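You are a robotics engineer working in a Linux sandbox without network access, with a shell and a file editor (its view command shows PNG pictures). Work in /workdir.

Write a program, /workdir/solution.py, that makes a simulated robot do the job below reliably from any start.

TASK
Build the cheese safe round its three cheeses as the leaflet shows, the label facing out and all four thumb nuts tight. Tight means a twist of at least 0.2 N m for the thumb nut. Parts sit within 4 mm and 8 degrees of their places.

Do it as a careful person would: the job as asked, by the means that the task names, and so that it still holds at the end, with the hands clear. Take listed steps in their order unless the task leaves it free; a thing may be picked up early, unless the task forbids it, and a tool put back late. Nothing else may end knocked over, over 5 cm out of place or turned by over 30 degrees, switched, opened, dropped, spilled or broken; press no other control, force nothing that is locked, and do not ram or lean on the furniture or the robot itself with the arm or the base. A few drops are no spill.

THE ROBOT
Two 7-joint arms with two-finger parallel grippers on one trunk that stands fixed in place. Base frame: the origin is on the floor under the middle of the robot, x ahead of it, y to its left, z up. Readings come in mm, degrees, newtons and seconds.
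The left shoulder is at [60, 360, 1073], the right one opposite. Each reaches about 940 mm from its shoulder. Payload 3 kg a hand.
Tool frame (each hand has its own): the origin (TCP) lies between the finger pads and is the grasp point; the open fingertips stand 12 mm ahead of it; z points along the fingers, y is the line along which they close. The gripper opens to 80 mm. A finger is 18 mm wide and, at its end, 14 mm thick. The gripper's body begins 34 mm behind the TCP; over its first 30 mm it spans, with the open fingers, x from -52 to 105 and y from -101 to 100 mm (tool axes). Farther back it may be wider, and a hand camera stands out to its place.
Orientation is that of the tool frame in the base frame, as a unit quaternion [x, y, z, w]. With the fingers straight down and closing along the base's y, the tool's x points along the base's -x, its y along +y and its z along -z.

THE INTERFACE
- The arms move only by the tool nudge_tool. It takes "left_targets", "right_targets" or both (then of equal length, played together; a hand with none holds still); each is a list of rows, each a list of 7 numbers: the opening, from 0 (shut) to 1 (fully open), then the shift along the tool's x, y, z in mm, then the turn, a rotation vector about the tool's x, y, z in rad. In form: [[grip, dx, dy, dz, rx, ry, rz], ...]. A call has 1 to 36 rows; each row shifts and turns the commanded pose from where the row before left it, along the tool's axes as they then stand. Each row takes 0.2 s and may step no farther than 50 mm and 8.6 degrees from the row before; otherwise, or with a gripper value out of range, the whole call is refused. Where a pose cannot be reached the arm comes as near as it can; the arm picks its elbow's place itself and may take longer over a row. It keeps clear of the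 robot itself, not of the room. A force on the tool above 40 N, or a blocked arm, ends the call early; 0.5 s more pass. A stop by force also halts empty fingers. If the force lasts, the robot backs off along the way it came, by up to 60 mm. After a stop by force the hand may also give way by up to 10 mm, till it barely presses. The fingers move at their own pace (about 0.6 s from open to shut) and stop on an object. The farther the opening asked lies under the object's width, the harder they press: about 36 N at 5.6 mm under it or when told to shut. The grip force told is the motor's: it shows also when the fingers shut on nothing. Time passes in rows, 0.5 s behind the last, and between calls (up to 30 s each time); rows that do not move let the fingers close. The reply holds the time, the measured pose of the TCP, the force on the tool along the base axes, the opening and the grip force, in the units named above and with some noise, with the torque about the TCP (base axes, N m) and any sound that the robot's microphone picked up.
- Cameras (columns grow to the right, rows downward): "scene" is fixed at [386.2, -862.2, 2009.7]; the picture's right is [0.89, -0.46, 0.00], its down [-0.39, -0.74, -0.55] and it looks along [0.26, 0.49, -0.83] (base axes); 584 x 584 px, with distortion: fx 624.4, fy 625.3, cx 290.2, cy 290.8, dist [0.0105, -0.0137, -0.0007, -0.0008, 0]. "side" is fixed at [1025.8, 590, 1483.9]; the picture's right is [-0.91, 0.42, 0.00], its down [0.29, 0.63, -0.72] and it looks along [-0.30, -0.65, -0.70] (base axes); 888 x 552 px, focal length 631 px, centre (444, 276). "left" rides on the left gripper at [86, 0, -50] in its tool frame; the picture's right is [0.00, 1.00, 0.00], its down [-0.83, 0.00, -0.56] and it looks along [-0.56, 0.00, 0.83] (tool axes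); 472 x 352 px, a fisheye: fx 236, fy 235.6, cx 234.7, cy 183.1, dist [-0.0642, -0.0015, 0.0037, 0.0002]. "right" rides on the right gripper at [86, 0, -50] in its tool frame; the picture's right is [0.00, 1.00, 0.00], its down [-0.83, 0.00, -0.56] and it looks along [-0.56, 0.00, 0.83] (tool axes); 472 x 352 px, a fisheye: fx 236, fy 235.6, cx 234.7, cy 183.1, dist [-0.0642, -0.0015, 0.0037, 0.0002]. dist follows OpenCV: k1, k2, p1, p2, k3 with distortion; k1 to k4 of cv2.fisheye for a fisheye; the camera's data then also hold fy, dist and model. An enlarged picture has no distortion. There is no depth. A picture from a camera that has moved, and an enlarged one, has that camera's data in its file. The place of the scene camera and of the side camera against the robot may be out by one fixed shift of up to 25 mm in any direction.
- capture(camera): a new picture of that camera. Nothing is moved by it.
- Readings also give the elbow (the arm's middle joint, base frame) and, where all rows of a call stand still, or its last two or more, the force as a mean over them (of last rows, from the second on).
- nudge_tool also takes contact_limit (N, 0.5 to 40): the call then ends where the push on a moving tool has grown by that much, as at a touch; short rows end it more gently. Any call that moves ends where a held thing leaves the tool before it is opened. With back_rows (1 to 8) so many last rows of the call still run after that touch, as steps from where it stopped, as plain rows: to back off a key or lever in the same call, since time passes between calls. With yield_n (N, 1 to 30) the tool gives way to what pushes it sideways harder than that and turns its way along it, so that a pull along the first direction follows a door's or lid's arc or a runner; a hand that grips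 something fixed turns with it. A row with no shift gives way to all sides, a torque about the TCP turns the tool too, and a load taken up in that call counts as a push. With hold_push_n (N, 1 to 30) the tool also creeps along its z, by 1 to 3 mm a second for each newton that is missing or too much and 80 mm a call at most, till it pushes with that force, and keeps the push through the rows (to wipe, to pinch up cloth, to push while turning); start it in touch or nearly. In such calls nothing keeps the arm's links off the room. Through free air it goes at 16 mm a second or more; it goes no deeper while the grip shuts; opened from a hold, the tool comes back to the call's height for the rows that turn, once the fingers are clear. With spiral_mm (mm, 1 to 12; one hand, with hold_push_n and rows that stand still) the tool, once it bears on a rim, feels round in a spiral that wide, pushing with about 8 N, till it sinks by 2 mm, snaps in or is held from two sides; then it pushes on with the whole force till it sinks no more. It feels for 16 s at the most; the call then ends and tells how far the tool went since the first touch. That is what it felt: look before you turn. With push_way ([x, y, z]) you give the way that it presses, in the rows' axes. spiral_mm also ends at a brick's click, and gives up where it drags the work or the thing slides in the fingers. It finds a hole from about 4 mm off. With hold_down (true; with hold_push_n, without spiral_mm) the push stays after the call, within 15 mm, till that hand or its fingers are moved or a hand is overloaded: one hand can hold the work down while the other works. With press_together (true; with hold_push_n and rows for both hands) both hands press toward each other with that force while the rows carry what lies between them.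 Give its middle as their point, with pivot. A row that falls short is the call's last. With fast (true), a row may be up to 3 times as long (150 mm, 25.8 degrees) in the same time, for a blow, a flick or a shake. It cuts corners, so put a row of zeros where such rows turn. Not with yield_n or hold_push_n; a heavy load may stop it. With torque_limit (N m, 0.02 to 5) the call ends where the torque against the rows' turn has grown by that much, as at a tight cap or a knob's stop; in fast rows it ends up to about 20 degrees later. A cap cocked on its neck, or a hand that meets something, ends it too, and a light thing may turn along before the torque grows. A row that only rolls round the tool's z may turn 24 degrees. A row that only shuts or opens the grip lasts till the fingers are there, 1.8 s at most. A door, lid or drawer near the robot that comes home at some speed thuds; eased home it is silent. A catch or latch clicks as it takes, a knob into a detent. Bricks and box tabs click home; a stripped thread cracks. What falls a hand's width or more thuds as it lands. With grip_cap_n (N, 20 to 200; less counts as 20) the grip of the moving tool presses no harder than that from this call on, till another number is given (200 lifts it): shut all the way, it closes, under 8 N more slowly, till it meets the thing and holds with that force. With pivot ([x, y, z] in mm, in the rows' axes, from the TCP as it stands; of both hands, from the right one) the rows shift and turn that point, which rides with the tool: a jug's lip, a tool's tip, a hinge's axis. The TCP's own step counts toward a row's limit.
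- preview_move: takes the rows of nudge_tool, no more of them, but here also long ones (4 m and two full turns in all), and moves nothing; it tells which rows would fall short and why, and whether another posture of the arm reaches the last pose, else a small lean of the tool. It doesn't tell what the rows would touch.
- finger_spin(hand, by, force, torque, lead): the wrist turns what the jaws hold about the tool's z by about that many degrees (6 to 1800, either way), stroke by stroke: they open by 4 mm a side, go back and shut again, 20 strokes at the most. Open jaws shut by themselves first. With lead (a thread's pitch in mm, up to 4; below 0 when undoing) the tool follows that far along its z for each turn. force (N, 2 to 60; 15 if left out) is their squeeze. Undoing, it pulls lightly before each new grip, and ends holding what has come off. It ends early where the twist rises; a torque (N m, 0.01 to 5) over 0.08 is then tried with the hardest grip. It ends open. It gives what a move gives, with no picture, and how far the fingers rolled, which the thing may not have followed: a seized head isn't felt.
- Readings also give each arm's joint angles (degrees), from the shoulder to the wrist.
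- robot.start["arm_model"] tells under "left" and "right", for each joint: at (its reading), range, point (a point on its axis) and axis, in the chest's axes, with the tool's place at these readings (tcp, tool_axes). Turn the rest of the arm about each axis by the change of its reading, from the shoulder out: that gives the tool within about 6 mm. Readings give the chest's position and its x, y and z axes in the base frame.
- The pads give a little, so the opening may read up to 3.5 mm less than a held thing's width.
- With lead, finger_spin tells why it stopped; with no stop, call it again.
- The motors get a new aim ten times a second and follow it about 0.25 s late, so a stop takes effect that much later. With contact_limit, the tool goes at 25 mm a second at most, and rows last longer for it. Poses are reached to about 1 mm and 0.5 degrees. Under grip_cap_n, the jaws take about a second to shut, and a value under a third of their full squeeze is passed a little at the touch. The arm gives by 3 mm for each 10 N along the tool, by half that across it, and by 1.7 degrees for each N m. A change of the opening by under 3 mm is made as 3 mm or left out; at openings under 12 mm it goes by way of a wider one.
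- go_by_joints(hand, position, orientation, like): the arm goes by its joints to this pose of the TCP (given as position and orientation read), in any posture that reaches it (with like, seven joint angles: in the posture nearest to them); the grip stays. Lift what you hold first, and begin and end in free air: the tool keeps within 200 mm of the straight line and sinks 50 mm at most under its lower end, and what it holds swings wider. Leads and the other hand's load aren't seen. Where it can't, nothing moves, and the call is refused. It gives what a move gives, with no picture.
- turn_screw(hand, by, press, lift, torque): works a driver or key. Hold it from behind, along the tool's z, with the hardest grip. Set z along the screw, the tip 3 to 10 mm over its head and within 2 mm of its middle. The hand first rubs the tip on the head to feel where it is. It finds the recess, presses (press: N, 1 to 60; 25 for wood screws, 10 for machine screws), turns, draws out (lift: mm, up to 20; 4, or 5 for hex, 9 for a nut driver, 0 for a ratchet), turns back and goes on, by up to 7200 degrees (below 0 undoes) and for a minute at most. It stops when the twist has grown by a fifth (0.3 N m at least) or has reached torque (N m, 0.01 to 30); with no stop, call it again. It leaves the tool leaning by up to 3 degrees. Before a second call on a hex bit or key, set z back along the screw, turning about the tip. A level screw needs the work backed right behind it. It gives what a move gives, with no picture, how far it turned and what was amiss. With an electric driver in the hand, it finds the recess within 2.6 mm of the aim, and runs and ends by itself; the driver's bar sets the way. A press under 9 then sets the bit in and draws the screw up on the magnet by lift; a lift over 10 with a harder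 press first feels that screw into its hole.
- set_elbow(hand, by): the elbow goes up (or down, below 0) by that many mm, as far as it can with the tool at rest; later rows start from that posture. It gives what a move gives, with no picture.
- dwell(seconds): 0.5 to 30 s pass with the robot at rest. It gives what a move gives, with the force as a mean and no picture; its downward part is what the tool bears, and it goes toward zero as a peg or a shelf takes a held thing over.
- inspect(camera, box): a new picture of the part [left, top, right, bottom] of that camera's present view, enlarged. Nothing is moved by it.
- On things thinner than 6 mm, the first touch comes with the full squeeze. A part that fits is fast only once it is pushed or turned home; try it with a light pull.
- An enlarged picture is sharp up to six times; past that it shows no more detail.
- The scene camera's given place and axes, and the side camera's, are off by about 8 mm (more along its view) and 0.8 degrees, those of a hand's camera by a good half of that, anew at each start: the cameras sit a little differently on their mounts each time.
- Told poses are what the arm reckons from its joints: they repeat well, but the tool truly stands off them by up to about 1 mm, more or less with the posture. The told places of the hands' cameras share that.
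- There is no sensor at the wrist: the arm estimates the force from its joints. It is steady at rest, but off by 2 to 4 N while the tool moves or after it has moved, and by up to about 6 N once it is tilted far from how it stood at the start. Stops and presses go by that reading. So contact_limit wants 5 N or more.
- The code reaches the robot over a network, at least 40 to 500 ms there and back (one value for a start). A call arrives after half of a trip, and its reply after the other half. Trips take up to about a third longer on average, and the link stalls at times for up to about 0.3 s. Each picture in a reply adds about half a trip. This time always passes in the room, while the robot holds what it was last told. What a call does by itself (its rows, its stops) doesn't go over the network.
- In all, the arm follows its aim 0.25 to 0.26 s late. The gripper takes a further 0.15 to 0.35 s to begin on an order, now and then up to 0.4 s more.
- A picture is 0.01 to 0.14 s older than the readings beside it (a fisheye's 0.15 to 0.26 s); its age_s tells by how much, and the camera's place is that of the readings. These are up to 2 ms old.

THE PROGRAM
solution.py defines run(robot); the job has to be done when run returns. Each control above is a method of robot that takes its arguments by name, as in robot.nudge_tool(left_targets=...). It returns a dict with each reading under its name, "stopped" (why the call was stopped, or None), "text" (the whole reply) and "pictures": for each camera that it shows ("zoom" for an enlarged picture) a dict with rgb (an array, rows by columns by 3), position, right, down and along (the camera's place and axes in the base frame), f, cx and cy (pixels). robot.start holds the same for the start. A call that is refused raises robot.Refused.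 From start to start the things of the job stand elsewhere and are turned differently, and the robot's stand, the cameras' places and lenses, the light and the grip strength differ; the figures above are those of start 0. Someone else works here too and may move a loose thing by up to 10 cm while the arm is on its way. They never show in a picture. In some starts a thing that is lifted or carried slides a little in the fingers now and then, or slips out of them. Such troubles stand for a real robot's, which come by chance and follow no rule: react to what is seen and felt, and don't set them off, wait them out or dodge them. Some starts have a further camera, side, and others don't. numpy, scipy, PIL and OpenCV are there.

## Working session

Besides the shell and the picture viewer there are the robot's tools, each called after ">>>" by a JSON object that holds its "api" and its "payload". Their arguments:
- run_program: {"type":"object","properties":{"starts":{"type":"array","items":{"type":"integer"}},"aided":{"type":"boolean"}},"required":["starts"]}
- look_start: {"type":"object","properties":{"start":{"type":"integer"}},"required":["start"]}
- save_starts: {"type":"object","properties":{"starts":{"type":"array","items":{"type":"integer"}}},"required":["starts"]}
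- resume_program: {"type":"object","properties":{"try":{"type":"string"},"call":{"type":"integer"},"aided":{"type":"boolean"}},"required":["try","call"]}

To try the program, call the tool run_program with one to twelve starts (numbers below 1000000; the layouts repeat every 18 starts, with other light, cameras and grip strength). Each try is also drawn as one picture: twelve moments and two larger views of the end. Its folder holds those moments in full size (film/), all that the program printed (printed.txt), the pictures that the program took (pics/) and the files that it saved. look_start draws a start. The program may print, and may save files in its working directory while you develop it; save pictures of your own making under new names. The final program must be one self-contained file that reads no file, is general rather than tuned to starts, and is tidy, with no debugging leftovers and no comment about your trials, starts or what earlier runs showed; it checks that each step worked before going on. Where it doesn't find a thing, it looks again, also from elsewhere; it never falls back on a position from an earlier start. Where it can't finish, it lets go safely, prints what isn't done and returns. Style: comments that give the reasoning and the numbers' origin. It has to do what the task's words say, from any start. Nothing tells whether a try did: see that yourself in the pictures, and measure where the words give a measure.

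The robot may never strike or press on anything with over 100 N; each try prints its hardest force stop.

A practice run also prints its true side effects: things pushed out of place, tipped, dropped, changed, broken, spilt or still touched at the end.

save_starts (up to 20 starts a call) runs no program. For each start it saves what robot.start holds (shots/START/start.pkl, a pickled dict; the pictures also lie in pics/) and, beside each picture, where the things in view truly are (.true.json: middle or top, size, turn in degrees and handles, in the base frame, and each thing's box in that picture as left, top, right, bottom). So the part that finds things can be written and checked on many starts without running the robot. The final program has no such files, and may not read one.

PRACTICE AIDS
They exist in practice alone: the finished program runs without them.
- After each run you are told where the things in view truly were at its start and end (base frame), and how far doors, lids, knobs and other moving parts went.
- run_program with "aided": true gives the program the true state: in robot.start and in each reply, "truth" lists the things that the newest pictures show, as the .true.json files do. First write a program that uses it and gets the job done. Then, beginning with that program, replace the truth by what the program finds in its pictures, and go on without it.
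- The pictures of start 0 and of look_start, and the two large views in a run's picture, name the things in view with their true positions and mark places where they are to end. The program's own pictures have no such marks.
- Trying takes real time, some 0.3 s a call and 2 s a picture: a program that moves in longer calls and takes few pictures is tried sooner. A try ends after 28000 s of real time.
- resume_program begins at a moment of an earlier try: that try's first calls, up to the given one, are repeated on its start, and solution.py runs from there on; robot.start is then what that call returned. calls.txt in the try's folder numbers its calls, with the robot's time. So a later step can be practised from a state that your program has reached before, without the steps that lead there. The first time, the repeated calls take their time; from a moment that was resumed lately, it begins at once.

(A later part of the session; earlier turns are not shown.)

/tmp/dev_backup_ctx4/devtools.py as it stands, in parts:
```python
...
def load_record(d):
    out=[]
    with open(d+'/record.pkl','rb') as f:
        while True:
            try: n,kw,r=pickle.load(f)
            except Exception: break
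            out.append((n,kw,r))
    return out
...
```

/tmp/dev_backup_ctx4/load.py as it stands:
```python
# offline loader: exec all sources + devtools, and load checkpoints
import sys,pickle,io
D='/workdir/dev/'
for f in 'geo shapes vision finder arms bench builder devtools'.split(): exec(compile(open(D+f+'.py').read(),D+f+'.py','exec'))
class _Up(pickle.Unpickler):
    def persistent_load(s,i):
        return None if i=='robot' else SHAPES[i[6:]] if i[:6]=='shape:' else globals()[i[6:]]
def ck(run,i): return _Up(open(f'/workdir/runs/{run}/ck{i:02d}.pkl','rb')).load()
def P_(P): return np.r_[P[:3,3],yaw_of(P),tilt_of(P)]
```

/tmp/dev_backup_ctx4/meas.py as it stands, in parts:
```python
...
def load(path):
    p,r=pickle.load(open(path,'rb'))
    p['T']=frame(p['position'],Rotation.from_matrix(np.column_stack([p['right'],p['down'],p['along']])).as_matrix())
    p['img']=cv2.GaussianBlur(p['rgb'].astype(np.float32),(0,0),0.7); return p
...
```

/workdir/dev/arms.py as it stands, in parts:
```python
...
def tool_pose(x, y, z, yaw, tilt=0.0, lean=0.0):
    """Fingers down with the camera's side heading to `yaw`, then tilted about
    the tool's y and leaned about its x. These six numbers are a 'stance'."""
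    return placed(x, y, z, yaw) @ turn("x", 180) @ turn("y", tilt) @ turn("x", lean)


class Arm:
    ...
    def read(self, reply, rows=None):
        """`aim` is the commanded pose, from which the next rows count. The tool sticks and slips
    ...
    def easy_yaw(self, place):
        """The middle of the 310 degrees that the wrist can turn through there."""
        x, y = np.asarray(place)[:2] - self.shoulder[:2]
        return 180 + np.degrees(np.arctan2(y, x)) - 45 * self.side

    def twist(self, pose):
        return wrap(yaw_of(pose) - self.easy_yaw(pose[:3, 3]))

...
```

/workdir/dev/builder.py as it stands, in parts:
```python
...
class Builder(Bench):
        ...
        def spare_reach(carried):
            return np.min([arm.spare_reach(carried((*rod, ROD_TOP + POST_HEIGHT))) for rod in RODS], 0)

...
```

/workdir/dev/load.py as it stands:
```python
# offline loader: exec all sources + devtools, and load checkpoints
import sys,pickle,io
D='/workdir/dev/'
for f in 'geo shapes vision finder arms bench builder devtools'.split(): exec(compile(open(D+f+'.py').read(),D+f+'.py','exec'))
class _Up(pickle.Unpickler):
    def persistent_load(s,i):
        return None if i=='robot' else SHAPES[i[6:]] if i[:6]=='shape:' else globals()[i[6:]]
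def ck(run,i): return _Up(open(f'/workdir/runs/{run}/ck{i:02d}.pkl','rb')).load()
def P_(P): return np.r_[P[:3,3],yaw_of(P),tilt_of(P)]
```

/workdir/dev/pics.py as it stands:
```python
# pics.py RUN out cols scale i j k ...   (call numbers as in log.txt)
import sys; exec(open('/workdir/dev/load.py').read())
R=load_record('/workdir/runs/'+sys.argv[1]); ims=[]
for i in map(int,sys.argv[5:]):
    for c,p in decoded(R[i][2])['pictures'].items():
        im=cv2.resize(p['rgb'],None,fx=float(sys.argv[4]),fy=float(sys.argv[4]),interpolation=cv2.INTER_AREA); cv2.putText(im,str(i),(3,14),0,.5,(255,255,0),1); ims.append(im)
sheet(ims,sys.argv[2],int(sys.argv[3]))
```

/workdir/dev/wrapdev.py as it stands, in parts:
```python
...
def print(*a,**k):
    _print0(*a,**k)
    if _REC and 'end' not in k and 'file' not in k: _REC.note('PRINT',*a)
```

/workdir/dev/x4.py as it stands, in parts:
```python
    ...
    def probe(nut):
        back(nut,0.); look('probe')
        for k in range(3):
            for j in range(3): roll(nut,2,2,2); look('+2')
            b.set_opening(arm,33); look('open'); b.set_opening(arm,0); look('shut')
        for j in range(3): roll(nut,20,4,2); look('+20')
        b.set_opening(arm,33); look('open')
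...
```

View /tmp/a.png

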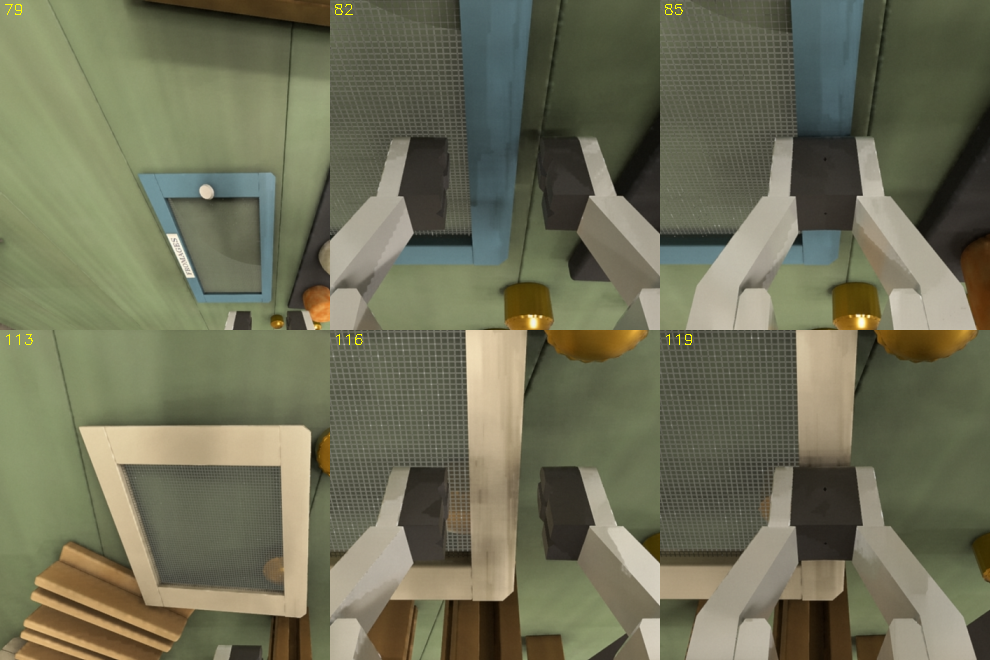

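View /tmp/b.png

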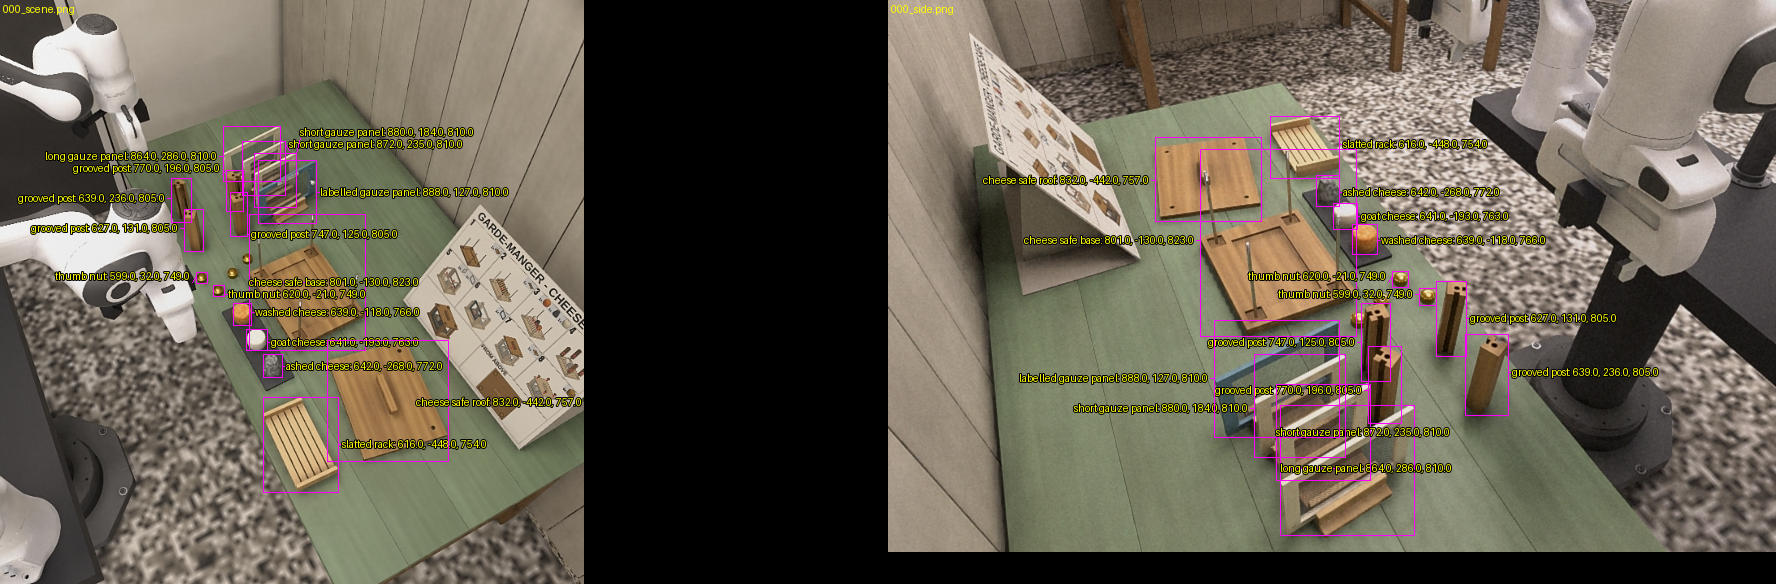

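```bash
cd /workdir
cp -r dev dev_v1
cat > /tmp/r.py <<'E'
exec(open('/workdir/dev/load.py').read())
b=ck('015_start0',4); R,L=b.right,b.left
for a,st in ((R,(790.6,-164.8,938.7,273.27,49.87)),(R,(772.9,-101.9,927.9,270.6,33.6)),(R,(731.9,-25.5,905.9,283.15,49.66)),(R,(799.7,-199.8,906.1,295,59.67)),(R,(740.6,-56.8,865.8,304.75,59.96))):
    P=tool_pose(*st); print(st,a.spare_reach(P[:3,3],P[:3,2]).round(),a.twist(P).round())
for a,y in ((R,-150),(L,20)):
    e=a.easy_yaw((680,y))
    for tw in (-70,0,70):
        print(a.name,tw,[a.spare_reach(P[:3,3],P[:3,2]).round() for t in (-70,0,40) for P in [tool_pose(680,y,1000,e+tw,t)]])
r=load_record('/workdir/runs/015_start0'); print(r[0][2]['arm_model']['right'])
for i in (135,137): print(r[i][2]['right_joint angles'])
r=load_record('/workdir/runs/015_start5')
for i in (93,95,104,106): print(r[i][2]['right_joint angles'])
E
python3 /tmp/r.py; cat dev/fake.py
```

```text
(790.6, -164.8, 938.7, 273.27, 49.87) -1.0 33.0
(772.9, -101.9, 927.9, 270.6, 33.6) -1.0 26.0
(731.9, -25.5, 905.9, 283.15, 49.66) 0.0 32.0
(799.7, -199.8, 906.1, 295, 59.67) 66.0 58.0
(740.6, -56.8, 865.8, 304.75, 59.96) 67.0 56.0
right -70 [np.float64(284.0), np.float64(137.0), np.float64(-1.0)]
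right 0 [np.float64(260.0), np.float64(137.0), np.float64(29.0)]
right 70 [np.float64(31.0), np.float64(137.0), np.float64(191.0)]
left -70 [np.float64(-19.0), np.float64(86.0), np.float64(139.0)]
left 0 [np.float64(208.0), np.float64(86.0), np.float64(-22.0)]
left 70 [np.float64(232.0), np.float64(86.0), np.float64(-52.0)]
{'at': [11.28, -17.52, 8.14, 140.68, 2.92, 56.67, 17.43], 'range': [[-164.0, 164.0], [-99.0, 99.0], [-164.0, 164.0], [6.0, 174.0], [-164.0, 164.0], [-33.0, 179.0], [-209.0, 119.0]], 'point': [[60.0, -360.0, 0.0], [60.0, -360.0, 0.0], [-33.3, -378.6, 301.3], [40.8, -351.9, 325.9], [388.9, -238.1, 184.0], [388.9, -238.1, 184.0], [472.9, -211.7, 77.1]], 'axis': [[0.0, 0.0, 1.0], [-0.1956, 0.9807, 0.0], [-0.2952, -0.0589, 0.9536], [-0.3261, 0.9444, -0.0426], [0.7975, 0.2506, -0.5489], [-0.2998, 0.954, 0.0], [0.0008, 0.0002, -1.0]], 'slides': [False, False, False, False, False, False, False], 'tcp': [473.0, -211.7, -22.9], 'tool_axes': [[-1.0, -0.0003, -0.0008], [-0.0003, 1.0, 0.0002], [0.0008, 0.0002, -1.0]]}
[41.0, 55.0, -26.0, 74.4, -44.8, 62.6, -65.0]
[33.1, 73.9, -22.6, 28.3, -24.8, 97.5, -69.8]
[29.0, 47.7, -6.8, 84.9, -65.3, 44.1, -66.1]
[28.8, 70.0, -2.5, 29.3, -27.5, 96.2, -62.4]
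[39.7, 55.1, -5.6, 73.6, -61.0, 70.1, -56.0]
[38.9, 75.4, -2.2, 27.3, -42.4, 99.7, -64.1]
#!/usr/bin/env python3
"""Kinematic smoke test of solution.py (dev build): blank pictures, fits pretend to succeed."""
import sys,os,pickle,copy,json,glob,time
import numpy as np
from scipy.spatial.transform import Rotation as R
S=int(sys.argv[1]); os.makedirs('/tmp/fake_start%d'%S,exist_ok=True); os.chdir('/tmp/fake_start%d'%S); S%=18
G={'__name__':'sol'}; 
import types; M=types.ModuleType('sol'); sys.modules['sol']=M; G=M.__dict__
exec(compile(open('/workdir/solution.py').read(),'solution.py','exec'),G)
exec(open('/workdir/dev/devtools.py').read(),G)
globals().update({k:v for k,v in G.items() if k not in('print','__name__')})
class Fake:
    class Refused(Exception): pass
    def __init__(s):
        s.start=pickle.load(open(f'/workdir/shots/{S}/start.pkl','rb')); s.t=0
        s.P={h:frame(s.start[h+'_position'],R.from_quat(s.start[h+'_orientation']).as_matrix()) for h in('left','right')}
        s.mount={h:inverse(s.P[h])@told_pose(s.start['pictures'][h]) for h in s.P}
        s.w={h:80. for h in s.P}; s.g={h:0 for h in s.P}; s.n=0; s.pics=0
    def rep(s,**k):
        r=dict(clock=s.t,stopped=None,text='',pictures={},truth=[dict(name=n,centre=[740,-100,750],yaw=s.n*40,foot_top_z=[740,760]) for n in ('thumb nut','grooved post','goat cheese','ashed cheese','washed cheese','short gauze panel','labelled gauze panel')])
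        for h,P in s.P.items():
            r.update({h+'_position':list(P[:3,3]),h+'_orientation':list(R.from_matrix(P[:3,:3]).as_quat()),h+'_gripper_width':s.w[h],h+'_grip_force':s.g[h],h+'_contact_force':[0,0,0],h+'_moment':[0,0,0],h+'_joint angles':[0]*7})
        r.update(k); return r
    def nudge_tool(s,left_targets=None,right_targets=None,**o):
        for h,rows in(('left',left_targets),('right',right_targets)):
            if not rows: continue
            assert 1<=len(rows)<=36
            for r in rows:
                assert 0<=r[0]<=1 and np.linalg.norm(r[1:4])<=50 and np.degrees(np.linalg.norm(r[4:]))<=(24 if not any(r[1:6]) else 8.6),r
                s.P[h]=s.P[h]@from_step(np.array(r[1:]))
            w=80*rows[-1][0]; s.w[h]=w; s.g[h]=0
            if WIDTH[h] is not None:
                if w<WIDTH[h]: s.w[h]=WIDTH[h]; s.g[h]=30
                else: WIDTH[h]=None
            a=getattr(B[0],h)
            if a.spare_reach(s.P[h][:3,3],s.P[h][:3,2])<0: print('  !! out of reach',h,a.stance(s.P[h]))
        s.t+=.2*len(left_targets or right_targets)+.8; s.n+=1
        if 'torque_limit' in o:
            s.k=getattr(s,'k',0)+1
            if s.k%9 in(8,0): return s.rep(stopped='torque')
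        return s.rep()
    def pic(s,h):
        p=dict(s.start['pictures'][h]); E=s.P[h]@s.mount[h]
        p.update(position=E[:3,3],right=E[:3,0],down=E[:3,1],along=E[:3,2]); s.t+=.5; s.pics+=1
        return p
    def capture(s,camera): return s.rep(pictures={camera:s.pic(camera)})
    def inspect(s,camera,box): return s.rep(pictures={'zoom':s.pic(camera)})
    def go_by_joints(s,hand,position,orientation,like): s.P[hand]=frame(position,R.from_quat(orientation).as_matrix()); return s.rep()
    def dwell(s,seconds): s.t+=seconds; return s.rep()
    def finger_spin(s,hand,by,**k):
        s.P[hand]=s.P[hand]@shift(z=k.get('lead',0)*by/360); s.t+=30; return s.rep(**{'fingers rolled':100})
WIDTH={'left':None,'right':None}; B=[None]
_c0=Bench.close_on
def close_on(s,arm,part,grip): WIDTH[arm.name]=grip.width; return _c0(s,arm,part,grip)
Bench.close_on=close_on
f0=G['fit']
def fit_(views,freedoms,*a,**k):
    b={p:p.pose for p in freedoms}
    if 'real' in sys.argv: f0(views,freedoms,*a,**k)
    for p in b: p.pose=b[p]
    return {p:1. for p in b}
EndFace.measured_pose=lambda s:s.pose; EndFace.moved_since=lambda s,e:0; G['label_side']=lambda v,p:-1
G['fit']=fit_; G['fit_held']=lambda *a:1.
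def survey(s):
    B[0]=s; s.parts=[p for p in truth_parts(S) if p.kind in SHAPES]
    for p in s.parts:
        if p.kind in('base','roof','rack') : p.pose=nearest_turn(p.pose,-90,180)
        if 'cheese' in p.kind: goat=p; p.pose=placed(*p.place,-90)
    nuts=s.all_of('nut')
    while len(s.all_of('nut'))<4: s.parts.append(Part('nut',shift(0,40*len(s.all_of('nut'))-160)@nuts[0].pose))
    s.parts+=[Part('stand',p.pose@shift(z=-8)) for p in s.all_of(*PANELS)]
    for a in s.arms: a.camera.table_tone=np.array([0,0,5.])
Builder.survey=survey
r=Fake(); t=time.time(); G['run'](r); print('\nsim',r.t,'moves',r.n,'pics',r.pics,'cpu',time.time()-t)
print(''.join(l for l in open('log.txt').read().split('EXC')[1:]))
```

```bash
cd /workdir; cat dev/ed.py; ls dev_v1 | head -3; diff -rq dev dev_v1; for r in 014_start18 014_start19 014_start20; do echo == $r; grep -A22 "stopped.*left the tool" runs/$r/log.txt | grep -v "play\|stopped" | cut -c1-140; done
```

```text
def sub(path, pairs):
    path='/workdir/dev/'+path; s=open(path).read()
    for a,b in pairs:
        assert s.count(a)==1,(path,a,s.count(a))
        s=s.replace(a,b)
    open(path,'w').write(s)
def cut(path,a,b,new):
    path='/workdir/dev/'+path; s=open(path).read(); i=s.index(a); j=s.index(b,i) if b else len(s)
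    open(path,'w').write(s[:i]+new+s[j:])
arms.py
bench.py
build.py
== 014_start18
[93 129]   fit ashed cheese  sup 0.36 d [-0.41  4.74  0.13  0.    0.    0.  ] at [ 567.1  -258.8   740.13    0.      0.  ]
[93 129]   fit ashed cheese  sup 0.53 d [-4.25 -1.57  0.29 -0.   -0.01  0.  ] at [ 527.26 -399.11  740.29    0.      0.01]
[95 136]   fit ashed cheese  sup 0.32 d [ 4.7   2.81 -0.03  0.   -0.   -0.  ] at [ 531.96 -396.3   740.26   -0.      0.  ]
[101 146]   fit ashed cheese  sup 0.41 d [ 2.78 -0.85  0.11 -0.01 -0.02  0.  ] at [ 572.04 -267.96  740.4     0.      0.02]
[103 152]   fit ashed cheese  sup 0.45 d [-2.58  2.72 -0.04 -0.   -0.   -0.  ] at [ 569.45 -265.24  740.36    0.      0.  ]
[109 163]   hold ashed cheese sup 0.52 d(tool) [ 0.37  0.13  4.55  0.02 -2.88 -0.  ] at [ -0.28   0.13  21.48  -4.02  -0.55 164.97]
[110 163]   fit base  sup 0.96 d [-0.49 -0.23 -0.08  0.01 -0.05  0.08] at [ 687.05 -450.49  739.92  -90.6     0.05]
--
[171 254]   fit post  sup 0.27 d [ 5.93  6.58  0.06 -0.03  0.07 13.48] at [734.08 121.63 740.06 -76.52   0.08]
[171 254]   fit post  sup 0.29 d [-2.14  0.92 -0.07  0.01  0.01 -9.29] at [891.44 206.28 739.93 160.71   0.02]
[171 254]   fit post  sup 0.29 d [ -1.51   6.83   0.07  -0.02   0.01 -25.02] at [719.76 111.11 740.07 -75.02   0.02]
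[183 268] EXC Traceback (most recent call last):
  File "solution.py", line 2200, in run
    b.carry_out(step)
    ~~~~~~~~~~~^^^^^^
  File "solution.py", line 1575, in carry_out
    self.recover()
    ~~~~~~~~~~~~^^
  File "solution.py", line 1396, in recover
    self.search(part)
    ~~~~~~~~~~~^^^^^^
== 014_start19
[561 1024]   fit nut  sup 0.00 d [0. 0. 0. 0. 0. 0.] at [ 597.57 -402.08  740.      0.      0.  ]
[561 1024]   fit nut  sup 0.00 d [0. 0. 0. 0. 0. 0.] at [ 683.57 -326.08  740.      0.      0.  ]
[573 1042]   fit nut  sup 0.88 d [-1.32 -0.05 -0.   -0.    0.    0.  ] at [654.68  43.95 740.     0.     0.  ]
[575 1047]   fit nut  sup 0.00 d [0. 0. 0. 0. 0. 0.] at [ 654.68   43.95  740.   -180.      0.  ]
[581 1061]   fit nut  sup 0.93 d [-1.    0.23 -0.    0.   -0.    0.  ] at [655.68  44.18 740.     0.     0.  ]
[583 1066]   fit nut  sup 0.00 d [0. 0. 0. 0. 0. 0.] at [ 655.68   44.18  740.   -180.      0.  ]
== 014_start20
[36 56]   fit roof  sup 0.89 d [-1.77  0.89  0.16  0.02  0.11 -0.5 ] at [ 801.93 -441.58  740.16   81.87    0.11]
[38 60]   fit roof  sup 0.96 d [-0.26  0.04 -0.1  -0.03 -0.06  0.22] at [ 802.01 -441.33  740.06  -97.91    0.06]
[45 70]   hold roof sup 0.95 d(tool) [-0.82 -0.24  0.04  0.05  0.24  0.03] at [-0.82 -0.26 26.68  0.05  0.31  0.04]
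[50 75]   fit roof  sup 0.91 d [ 0.46  0.67  0.06  0.01 -0.08 -0.21] at [ 679.54 -690.67  740.06  179.79    0.08]
[50 75] ===== 2 bring the base within reach
[50 75] ===== 3 rack
--
[424 650]   fit nut  sup 0.88 d [-0.66 -0.54  0.   -0.   -0.   -0.  ] at [699.57  71.02 740.     0.     0.  ]
[426 654]   fit nut  sup 0.00 d [0. 0. 0. 0. 0. 0.] at [ 699.57   71.02  740.   -180.      0.  ]
[432 668]   fit nut  sup 0.72 d [ 0.41 -2.07 -0.05  0.   -0.    0.  ] at [683.98 -15.05 739.95   0.     0.  ]
[434 672]   fit nut  sup 0.00 d [0. 0. 0. 0. 0. 0.] at [ 683.98  -15.05  739.95 -180.      0.  ]
[440 684]   fit nut  sup 0.75 d [-1.27 -0.16 -0.01 -0.    0.    0.  ] at [610.71  -1.21 739.94   0.     0.  ]
[442 687]   fit nut  sup 0.00 d [0. 0. 0. 0. 0. 0.] at [ 610.71   -1.21  739.94 -180.      0.  ]
--
[466 730]   fit nut  sup 0.72 d [-0.52 -0.81 -0.1  -0.   -0.   -0.  ] at [ 691.24 -262.64  739.9    -0.      0.  ]
[469 740]   fit nut  sup 0.91 d [-0.79  0.17  0.04  0.   -0.   -0.  ] at [ 692.03 -262.81  739.94  180.      0.  ]
[475 751]   hold nut sup 0.71 d(tool) [-0.   -0.26  0.69  0.    0.    0.  ] at [-0.22 -0.26 15.55  0.    0.32  0.  ]
[476 751]   fit roof  sup 0.74 d [ 0.02 -0.03  0.12 -0.03  0.01  0.05] at [ 679.8  -442.34  884.12  -95.02    0.03]
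[480 756]   fit rod end  sup 1.00 d [-0.84  0.49 -0.   -0.   -0.   -0.  ] at [ 741.7  -542.29  906.12  -95.02    0.  ]
```

```bash
cd /workdir; wc -l dev/*.py; cat dev/geo.py dev/shapes.py
```

```text
   159 dev/arms.py
   385 dev/bench.py
    16 dev/build.py
   699 dev/builder.py
    51 dev/devtools.py
    30 dev/e1.py
    42 dev/e2.py
    15 dev/e3.py
    28 dev/e4.py
    20 dev/e5.py
     9 dev/ed.py
    75 dev/fake.py
   181 dev/finder.py
    78 dev/geo.py
    56 dev/lib0.py
     9 dev/load.py
     9 dev/m1.py
    23 dev/m2.py
    33 dev/m3.py
    17 dev/m4.py
    17 dev/m5.py
    65 dev/meas.py
    13 dev/mont.py
     7 dev/pics.py
    23 dev/rec.py
   224 dev/shapes.py
     6 dev/t1.py
    12 dev/t2.py
     6 dev/t3.py
    18 dev/t4.py
    19 dev/t5.py
    17 dev/t6.py
    12 dev/t7.py
    26 dev/v1.py
    31 dev/v2.py
    39 dev/v3.py
    25 dev/v4.py
    13 dev/v5.py
   385 dev/vision.py
    89 dev/wrapdev.py
     6 dev/x1.py
    52 dev/x2.py
    17 dev/x3.py
   139 dev/x4.py
   139 dev/x4t.py
  3335 total
from contextlib import suppress
from functools import partial

import cv2
import numpy as np
from scipy.ndimage import gaussian_filter1d
from scipy.sparse import coo_matrix
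from scipy.sparse.csgraph import dijkstra
from scipy.spatial import cKDTree
from scipy.spatial.transform import Rotation

# ----------------------------------------------------------------------------
# Poses: 4 x 4 matrices in the base frame, mm
# ----------------------------------------------------------------------------

UP = np.array([0.0, 0.0, 1.0])


def frame(position=(0, 0, 0), axes=np.eye(3)):
    pose = np.eye(4)
    pose[:3, :3], pose[:3, 3] = axes, position
    return pose


def turn(axis, degrees):
    return frame(axes=Rotation.from_euler(axis, degrees, degrees=True).as_matrix())


def shift(x=0.0, y=0.0, z=0.0):
    return frame((x, y, z))


def placed(x, y, z, yaw):
    return shift(x, y, z) @ turn("z", yaw)


def from_step(step):
    """The pose of a small step: three shifts, then a rotation vector."""
    return frame(step[:3], Rotation.from_rotvec(step[3:]).as_matrix())


def to_step(pose):
    return np.r_[pose[:3, 3], Rotation.from_matrix(pose[:3, :3]).as_rotvec()]


def inverse(pose):
    return frame(-pose[:3, :3].T @ pose[:3, 3], pose[:3, :3].T)


def apply(pose, points):
    return np.asarray(points, float) @ pose[:3, :3].T + pose[:3, 3]


def wrap(degrees):
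    return (degrees + 180.0) % 360.0 - 180.0


def yaw_of(pose):
    return float(np.degrees(np.arctan2(pose[1, 0], pose[0, 0])))


def tilt_of(pose):
    return float(np.degrees(np.arccos(np.clip(pose[2, 2], -1, 1))))


def gap(a, b):
    """Distance (mm) and angle (degrees) between two poses."""
    step = to_step(inverse(a) @ b)
    return float(np.linalg.norm(step[:3])), float(np.degrees(np.linalg.norm(step[3:])))


def between(a, b, share):
    return a @ from_step(share * to_step(inverse(a) @ b))


def corners(low, high):
    return np.array([[x, y, z] for x in (low[0], high[0]) for y in (low[1], high[1])
                     for z in (low[2], high[2])], float)


# ----------------------------------------------------------------------------
# The parts. Sizes are measured from enlarged pictures; each part's origin is
# the middle of its underside.
# ----------------------------------------------------------------------------

TABLE = 740.0                       # height of the table top
TABLE_AREA = ((550, -750), (990, 550))   # its usable part; the leaflet stands behind
FLOOR, DECK, ROD_TOP = 14.0, 20.0, 166.0  # base: recess and sockets, top face, rod tips
RODS = [(95, 70), (-95, 70), (95, -70), (-95, -70)]
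POST_HEIGHT, PANEL_HEIGHT, SLAT_TOP = 130.0, 123.0, 10.8
GROOVE = 7.0                        # from a post's middle to the floor of a groove
RAIL = 109.0                        # a panel's top rail begins at this height
EAVES = FLOOR + POST_HEIGHT         # the roof lies on the posts
ROOF = 10.0                         # its thickness
SLATE_TOP, STAND_FLOOR = 8.0, 8.0   # what the cheeses and the panels stand on at first


def outline(points, z):
    return [((*a, z), (*b, z)) for a, b in zip(points, points[1:] + points[:1])]


def rectangle(half_x, half_y, z, at=(0, 0)):
    return outline([(at[0] + sx * half_x, at[1] + sy * half_y)
                    for sx, sy in ((-1, -1), (1, -1), (1, 1), (-1, 1))], z)


def circle(radius, z, at=(0, 0)):
    angles = np.arange(16) * np.pi / 8
    return outline([(at[0] + radius * np.cos(a), at[1] + radius * np.sin(a)) for a in angles], z)


def block(half_x, half_y, low, high, at=(0, 0)):
    return (at[0] - half_x, at[1] - half_y, low), (at[0] + half_x, at[1] + half_y, high)


def uprights(points, low, high):
    return [((*p, low), (*p, high)) for p in points]


def block_edges(half_x, half_y, low, high, at=(0, 0)):
    foot = rectangle(half_x, half_y, low, at)
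    return foot + rectangle(half_x, half_y, high, at) + uprights([a[:2] for a, _ in foot], low, high)


def along_edges(edges, spacing):
    """Points on the edges, with the edges' directions there."""
    points, directions = [np.zeros((0, 3))], [np.zeros((0, 3))]
    for a, b in np.array(edges, float):
        length = np.linalg.norm(b - a)
        count = max(1, round(length / spacing))
        points.append(a + np.outer((np.arange(count) + 0.5) / count, b - a))
        directions.append(np.tile((b - a) / length, (count, 1)))
    return np.vstack(points), np.vstack(directions)


def lattice(low, high, spacing):
    ticks = [np.linspace(a, b, int(np.ceil((b - a) / spacing)) + 1) for a, b in zip(low, high)]
    return np.stack(np.meshgrid(*ticks, indexing="ij"), -1).reshape(-1, len(ticks))


def skin_of(boxes, spacing=7.0):
    """Points on the faces of boxes; they stand for them in clearance checks."""
    points = []
    for low, high in boxes:
        inner = lattice(low, high, spacing)
        points.append(inner[(np.isclose(inner, low) | np.isclose(inner, high)).any(1)])
    return np.vstack(points)


class Shape:
    """Boxes hide things and are in the way, edges are what a picture shows.
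    Rounds are turned bodies (x, y, [(radius, z), ...]), seen by their outline.
    `face_edges` lie on a thin part's faces and run together when it is seen edge-on.
    `top` is the height of the face seen from above, `bore` the radius kept
    clear of its dark middle, `period` the turn after which it looks the same."""

    def __init__(self, boxes=(), edges=(), rounds=(), face_edges=(), spacing=5.0,
                 top=None, colour=None, bore=0.0, period=180):
        self.boxes = np.array(boxes, float).reshape(-1, 2, 3)
        self.points, self.directions = along_edges(edges, spacing)
        self.on_faces = along_edges(face_edges, spacing)
        self.spacing, self.top, self.colour, self.bore, self.period = spacing, top, colour, bore, period
        angles = np.arange(40) * np.pi / 20
        self.rounds = [np.array([(x + r * np.cos(a), y + r * np.sin(a), z)
                                 for r, z in profile for a in angles]) for x, y, profile in rounds]
        around = [(body.min(0), body.max(0)) for body in self.rounds]
        self.bulk = np.array(list(self.boxes) + around)
        self.low, self.high = self.bulk[:, 0].min(0), self.bulk[:, 1].max(0)
        self.skin = skin_of(self.bulk)

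    def seen_from(self, eye):
        """Edge points and directions for an eye at this place of the shape's frame."""
        points, directions = [self.points], [self.directions]
        if abs(eye[1]) > 25:
            points.append(self.on_faces[0])
            directions.append(self.on_faces[1])
        for body in self.rounds:
            rays = body - eye
            ahead = rays.mean(0) / np.linalg.norm(rays.mean(0))
            across = np.linalg.svd(ahead[None])[2][1:]
            flat = rays @ across.T / np.maximum(rays @ ahead, 1.0)[:, None]
            rim = body[cv2.convexHull((1000 * flat).astype(np.float32), returnPoints=False)[:, 0]]
            more = along_edges(list(zip(rim, np.roll(rim, -1, 0))), self.spacing)
            points.append(more[0])
            directions.append(more[1])
        return np.vstack(points), np.vstack(directions)


class RodEnd(Shape):
    """Only the two flanks count: the rings of a rod's tip and of its hole are too easily mixed up."""

    def seen_from(self, eye):
        points, directions = super().seen_from(eye)
        flanks = np.abs(directions[:, 2]) > 0.9
        return points[flanks], directions[flanks]


def base_shape():
    """A board's foot is lost in its shadow, so only the top's edges count."""
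    edges = rectangle(118, 93, DECK) + rectangle(87.25, 46.35, DECK)
    for rod in RODS:
        edges += rectangle(13.9, 13.9, DECK, rod)
    rods = [(*rod, [(2.7, FLOOR), (2.8, ROD_TOP - 1), (2, ROD_TOP)]) for rod in RODS]
    return Shape([block(118, 93, 0, DECK)], edges, rods, top=DECK, colour="wood")


def rack_shape():
    boxes = [block(78, 45, 0, SLAT_TOP)]
    edges = [((-76, y, SLAT_TOP), (76, y, SLAT_TOP))
             for slat in range(6) for y in (15.4 * slat - 45, 15.4 * slat - 32)]
    for end in (-82, 82):
        boxes.append(block(4, 45, 0, 28, (end, 0)))
        edges += block_edges(3.85, 44.85, 0, 27.7, (end, 0))    # the bars' edges are eased
    return Shape(boxes, edges, top=SLAT_TOP, colour="pale wood")


def post_section(half=13, groove=4):
    """The grooves, 8 wide and 6 deep, lie in the +x and +y faces."""
    return [(-half, -half), (half, -half), (half, -groove), (GROOVE, -groove), (GROOVE, groove), (half, groove),
            (half, half), (groove, half), (groove, GROOVE), (-groove, GROOVE), (-groove, half), (-half, half)]


def post_top_shape():
    """Only the top face, with its eased edges: among the walls the rest of a post misleads more than it tells."""
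    return Shape([block(13, 13, -1, 0)], outline(post_section(12.85, 4.1), 0) + circle(4.1, 0), spacing=1.2)


def post_shape():
    section = post_section()
    edges = outline(section, POST_HEIGHT) + circle(4.05, POST_HEIGHT) + outline(section, 0)
    edges += uprights([p for p in section if 13 in np.abs(p)], 0, POST_HEIGHT)
    pieces = [(-13, -13, 7, 7), (7, -13, 13, -4), (-13, 7, -4, 13), (4, 4, 13, 13)]
    boxes = [((a, b, 0), (c, d, POST_HEIGHT)) for a, b, c, d in pieces]
    return Shape(boxes, edges, spacing=2.5, top=POST_HEIGHT, colour="wood", bore=6.0, period=360)


def panel_shape(half, colour):
    """A frame 6 thick with rails of 14 and stiles of 20; the gauze hides nothing."""
    boxes = [block(half, 3, 0, 14), block(half, 3, RAIL, PANEL_HEIGHT),
             block(10, 3, 14, RAIL, (10 - half, 0)), block(10, 3, 14, RAIL, (half - 10, 0))]
    # Seen edge-on, only the corners and the top rail's joint tell how high it is: more points there.
    marks = [((x, y - 0.25, z), (x, y + 0.25, z))
             for x in (-half, half) for z in (0, RAIL, PANEL_HEIGHT) for y in np.linspace(-1.8, 1.8, 7)]
    edges = block_edges(half, 3.2, 0, PANEL_HEIGHT)     # the bright wood bleeds over its edges by 0.2 mm
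    return Shape(boxes, edges + marks, face_edges=block_edges(half - 20, 3, 14, RAIL),
                 spacing=4.0, top=PANEL_HEIGHT, colour=colour)


def roof_shape():
    edges = rectangle(118, 93, ROOF)
    for rod in RODS:
        edges += circle(4.0, ROOF, rod)
    return Shape([block(118, 93, 0, ROOF), block(45, 8, ROOF, 34)], edges, top=ROOF, colour="wood")


def turned_shape(profile, top, colour):
    return Shape(rounds=[(0, 0, profile)], spacing=2.0, top=top, colour=colour)


SHAPES = {
    "base": base_shape(),
    "rack": rack_shape(),
    "post": post_shape(),
    "post top": post_top_shape(),
    "roof": roof_shape(),
    "long panel": panel_shape(87, "cream"),
    "short panel": panel_shape(62, "cream"),
    "labelled panel": panel_shape(87, "blue"),
    "nut": turned_shape([(11.7, 0), (12.3, 0.6), (12.3, 12.8), (10.4, 15.2), (6, 17.3), (1, 18)], 13.0, "brass"),
    "goat cheese": turned_shape([(18.5, 0), (21.3, 3), (22.4, 10), (22.4, 18), (21, 27), (18, 30.5)], 20.0, "white"),
    "washed cheese": turned_shape([(19, 0), (21.3, 3), (22, 10), (22, 24), (21, 33), (18, 36)], 22.0, "orange"),
    "ashed cheese": turned_shape([(20, 0), (22, 3), (21.5, 8), (13.5, 44), (10, 47.5)], 22.0, "grey"),
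    "slate": Shape([block(115, 35, 0, SLATE_TOP)], rectangle(115, 35, SLATE_TOP), top=SLATE_TOP, colour="dark"),
    "stand": Shape([block(53, 34, 0, 32)]),     # the piece of the stand under one panel
    "rod end": RodEnd(rounds=[(0, 0, [(2.95, -9), (2.95, -2)])], spacing=0.5),
}


class Part:
    """A thing with its pose: in the base frame, or in the tool frame of the hand that holds it."""

    def __init__(self, kind, pose, hand=None, shape=None):
        self.kind, self.pose, self.hand = kind, pose, hand
        self.shape = shape or SHAPES[kind]
        self.home = None        # where it last stood on the table, once it has been taken
        self.seat = None        # its pose on the base, once it is built in

    @property
    def place(self):
        return self.pose[:3, 3]


def hand_boxes(opening):
    """The gripper in its tool frame: fingertips, fingers, body, wrist, a box
    on its back, and the camera on its stalk."""
    boxes = [block(24, 102, -48, -34), block(35, 104, -160, -48), block(46, 46, -250, -95),
             ((-52, -17, -100), (-24, 17, -40)), ((24, -6, -105), (85, 6, -56)), ((74, -13, -80), (110, 13, -39))]
    for side in (-1, 1):
        boxes.append(block(9, 7, -6, 12, (0, side * (opening / 2 + 7))))
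        boxes.append(block(10.5, 10, -20, -6, (0, side * (opening / 2 + 11))))
        boxes.append(block(10.5, 13, -34, -20, (0, side * (opening / 2 + 14))))
    return np.array(boxes, float)
```

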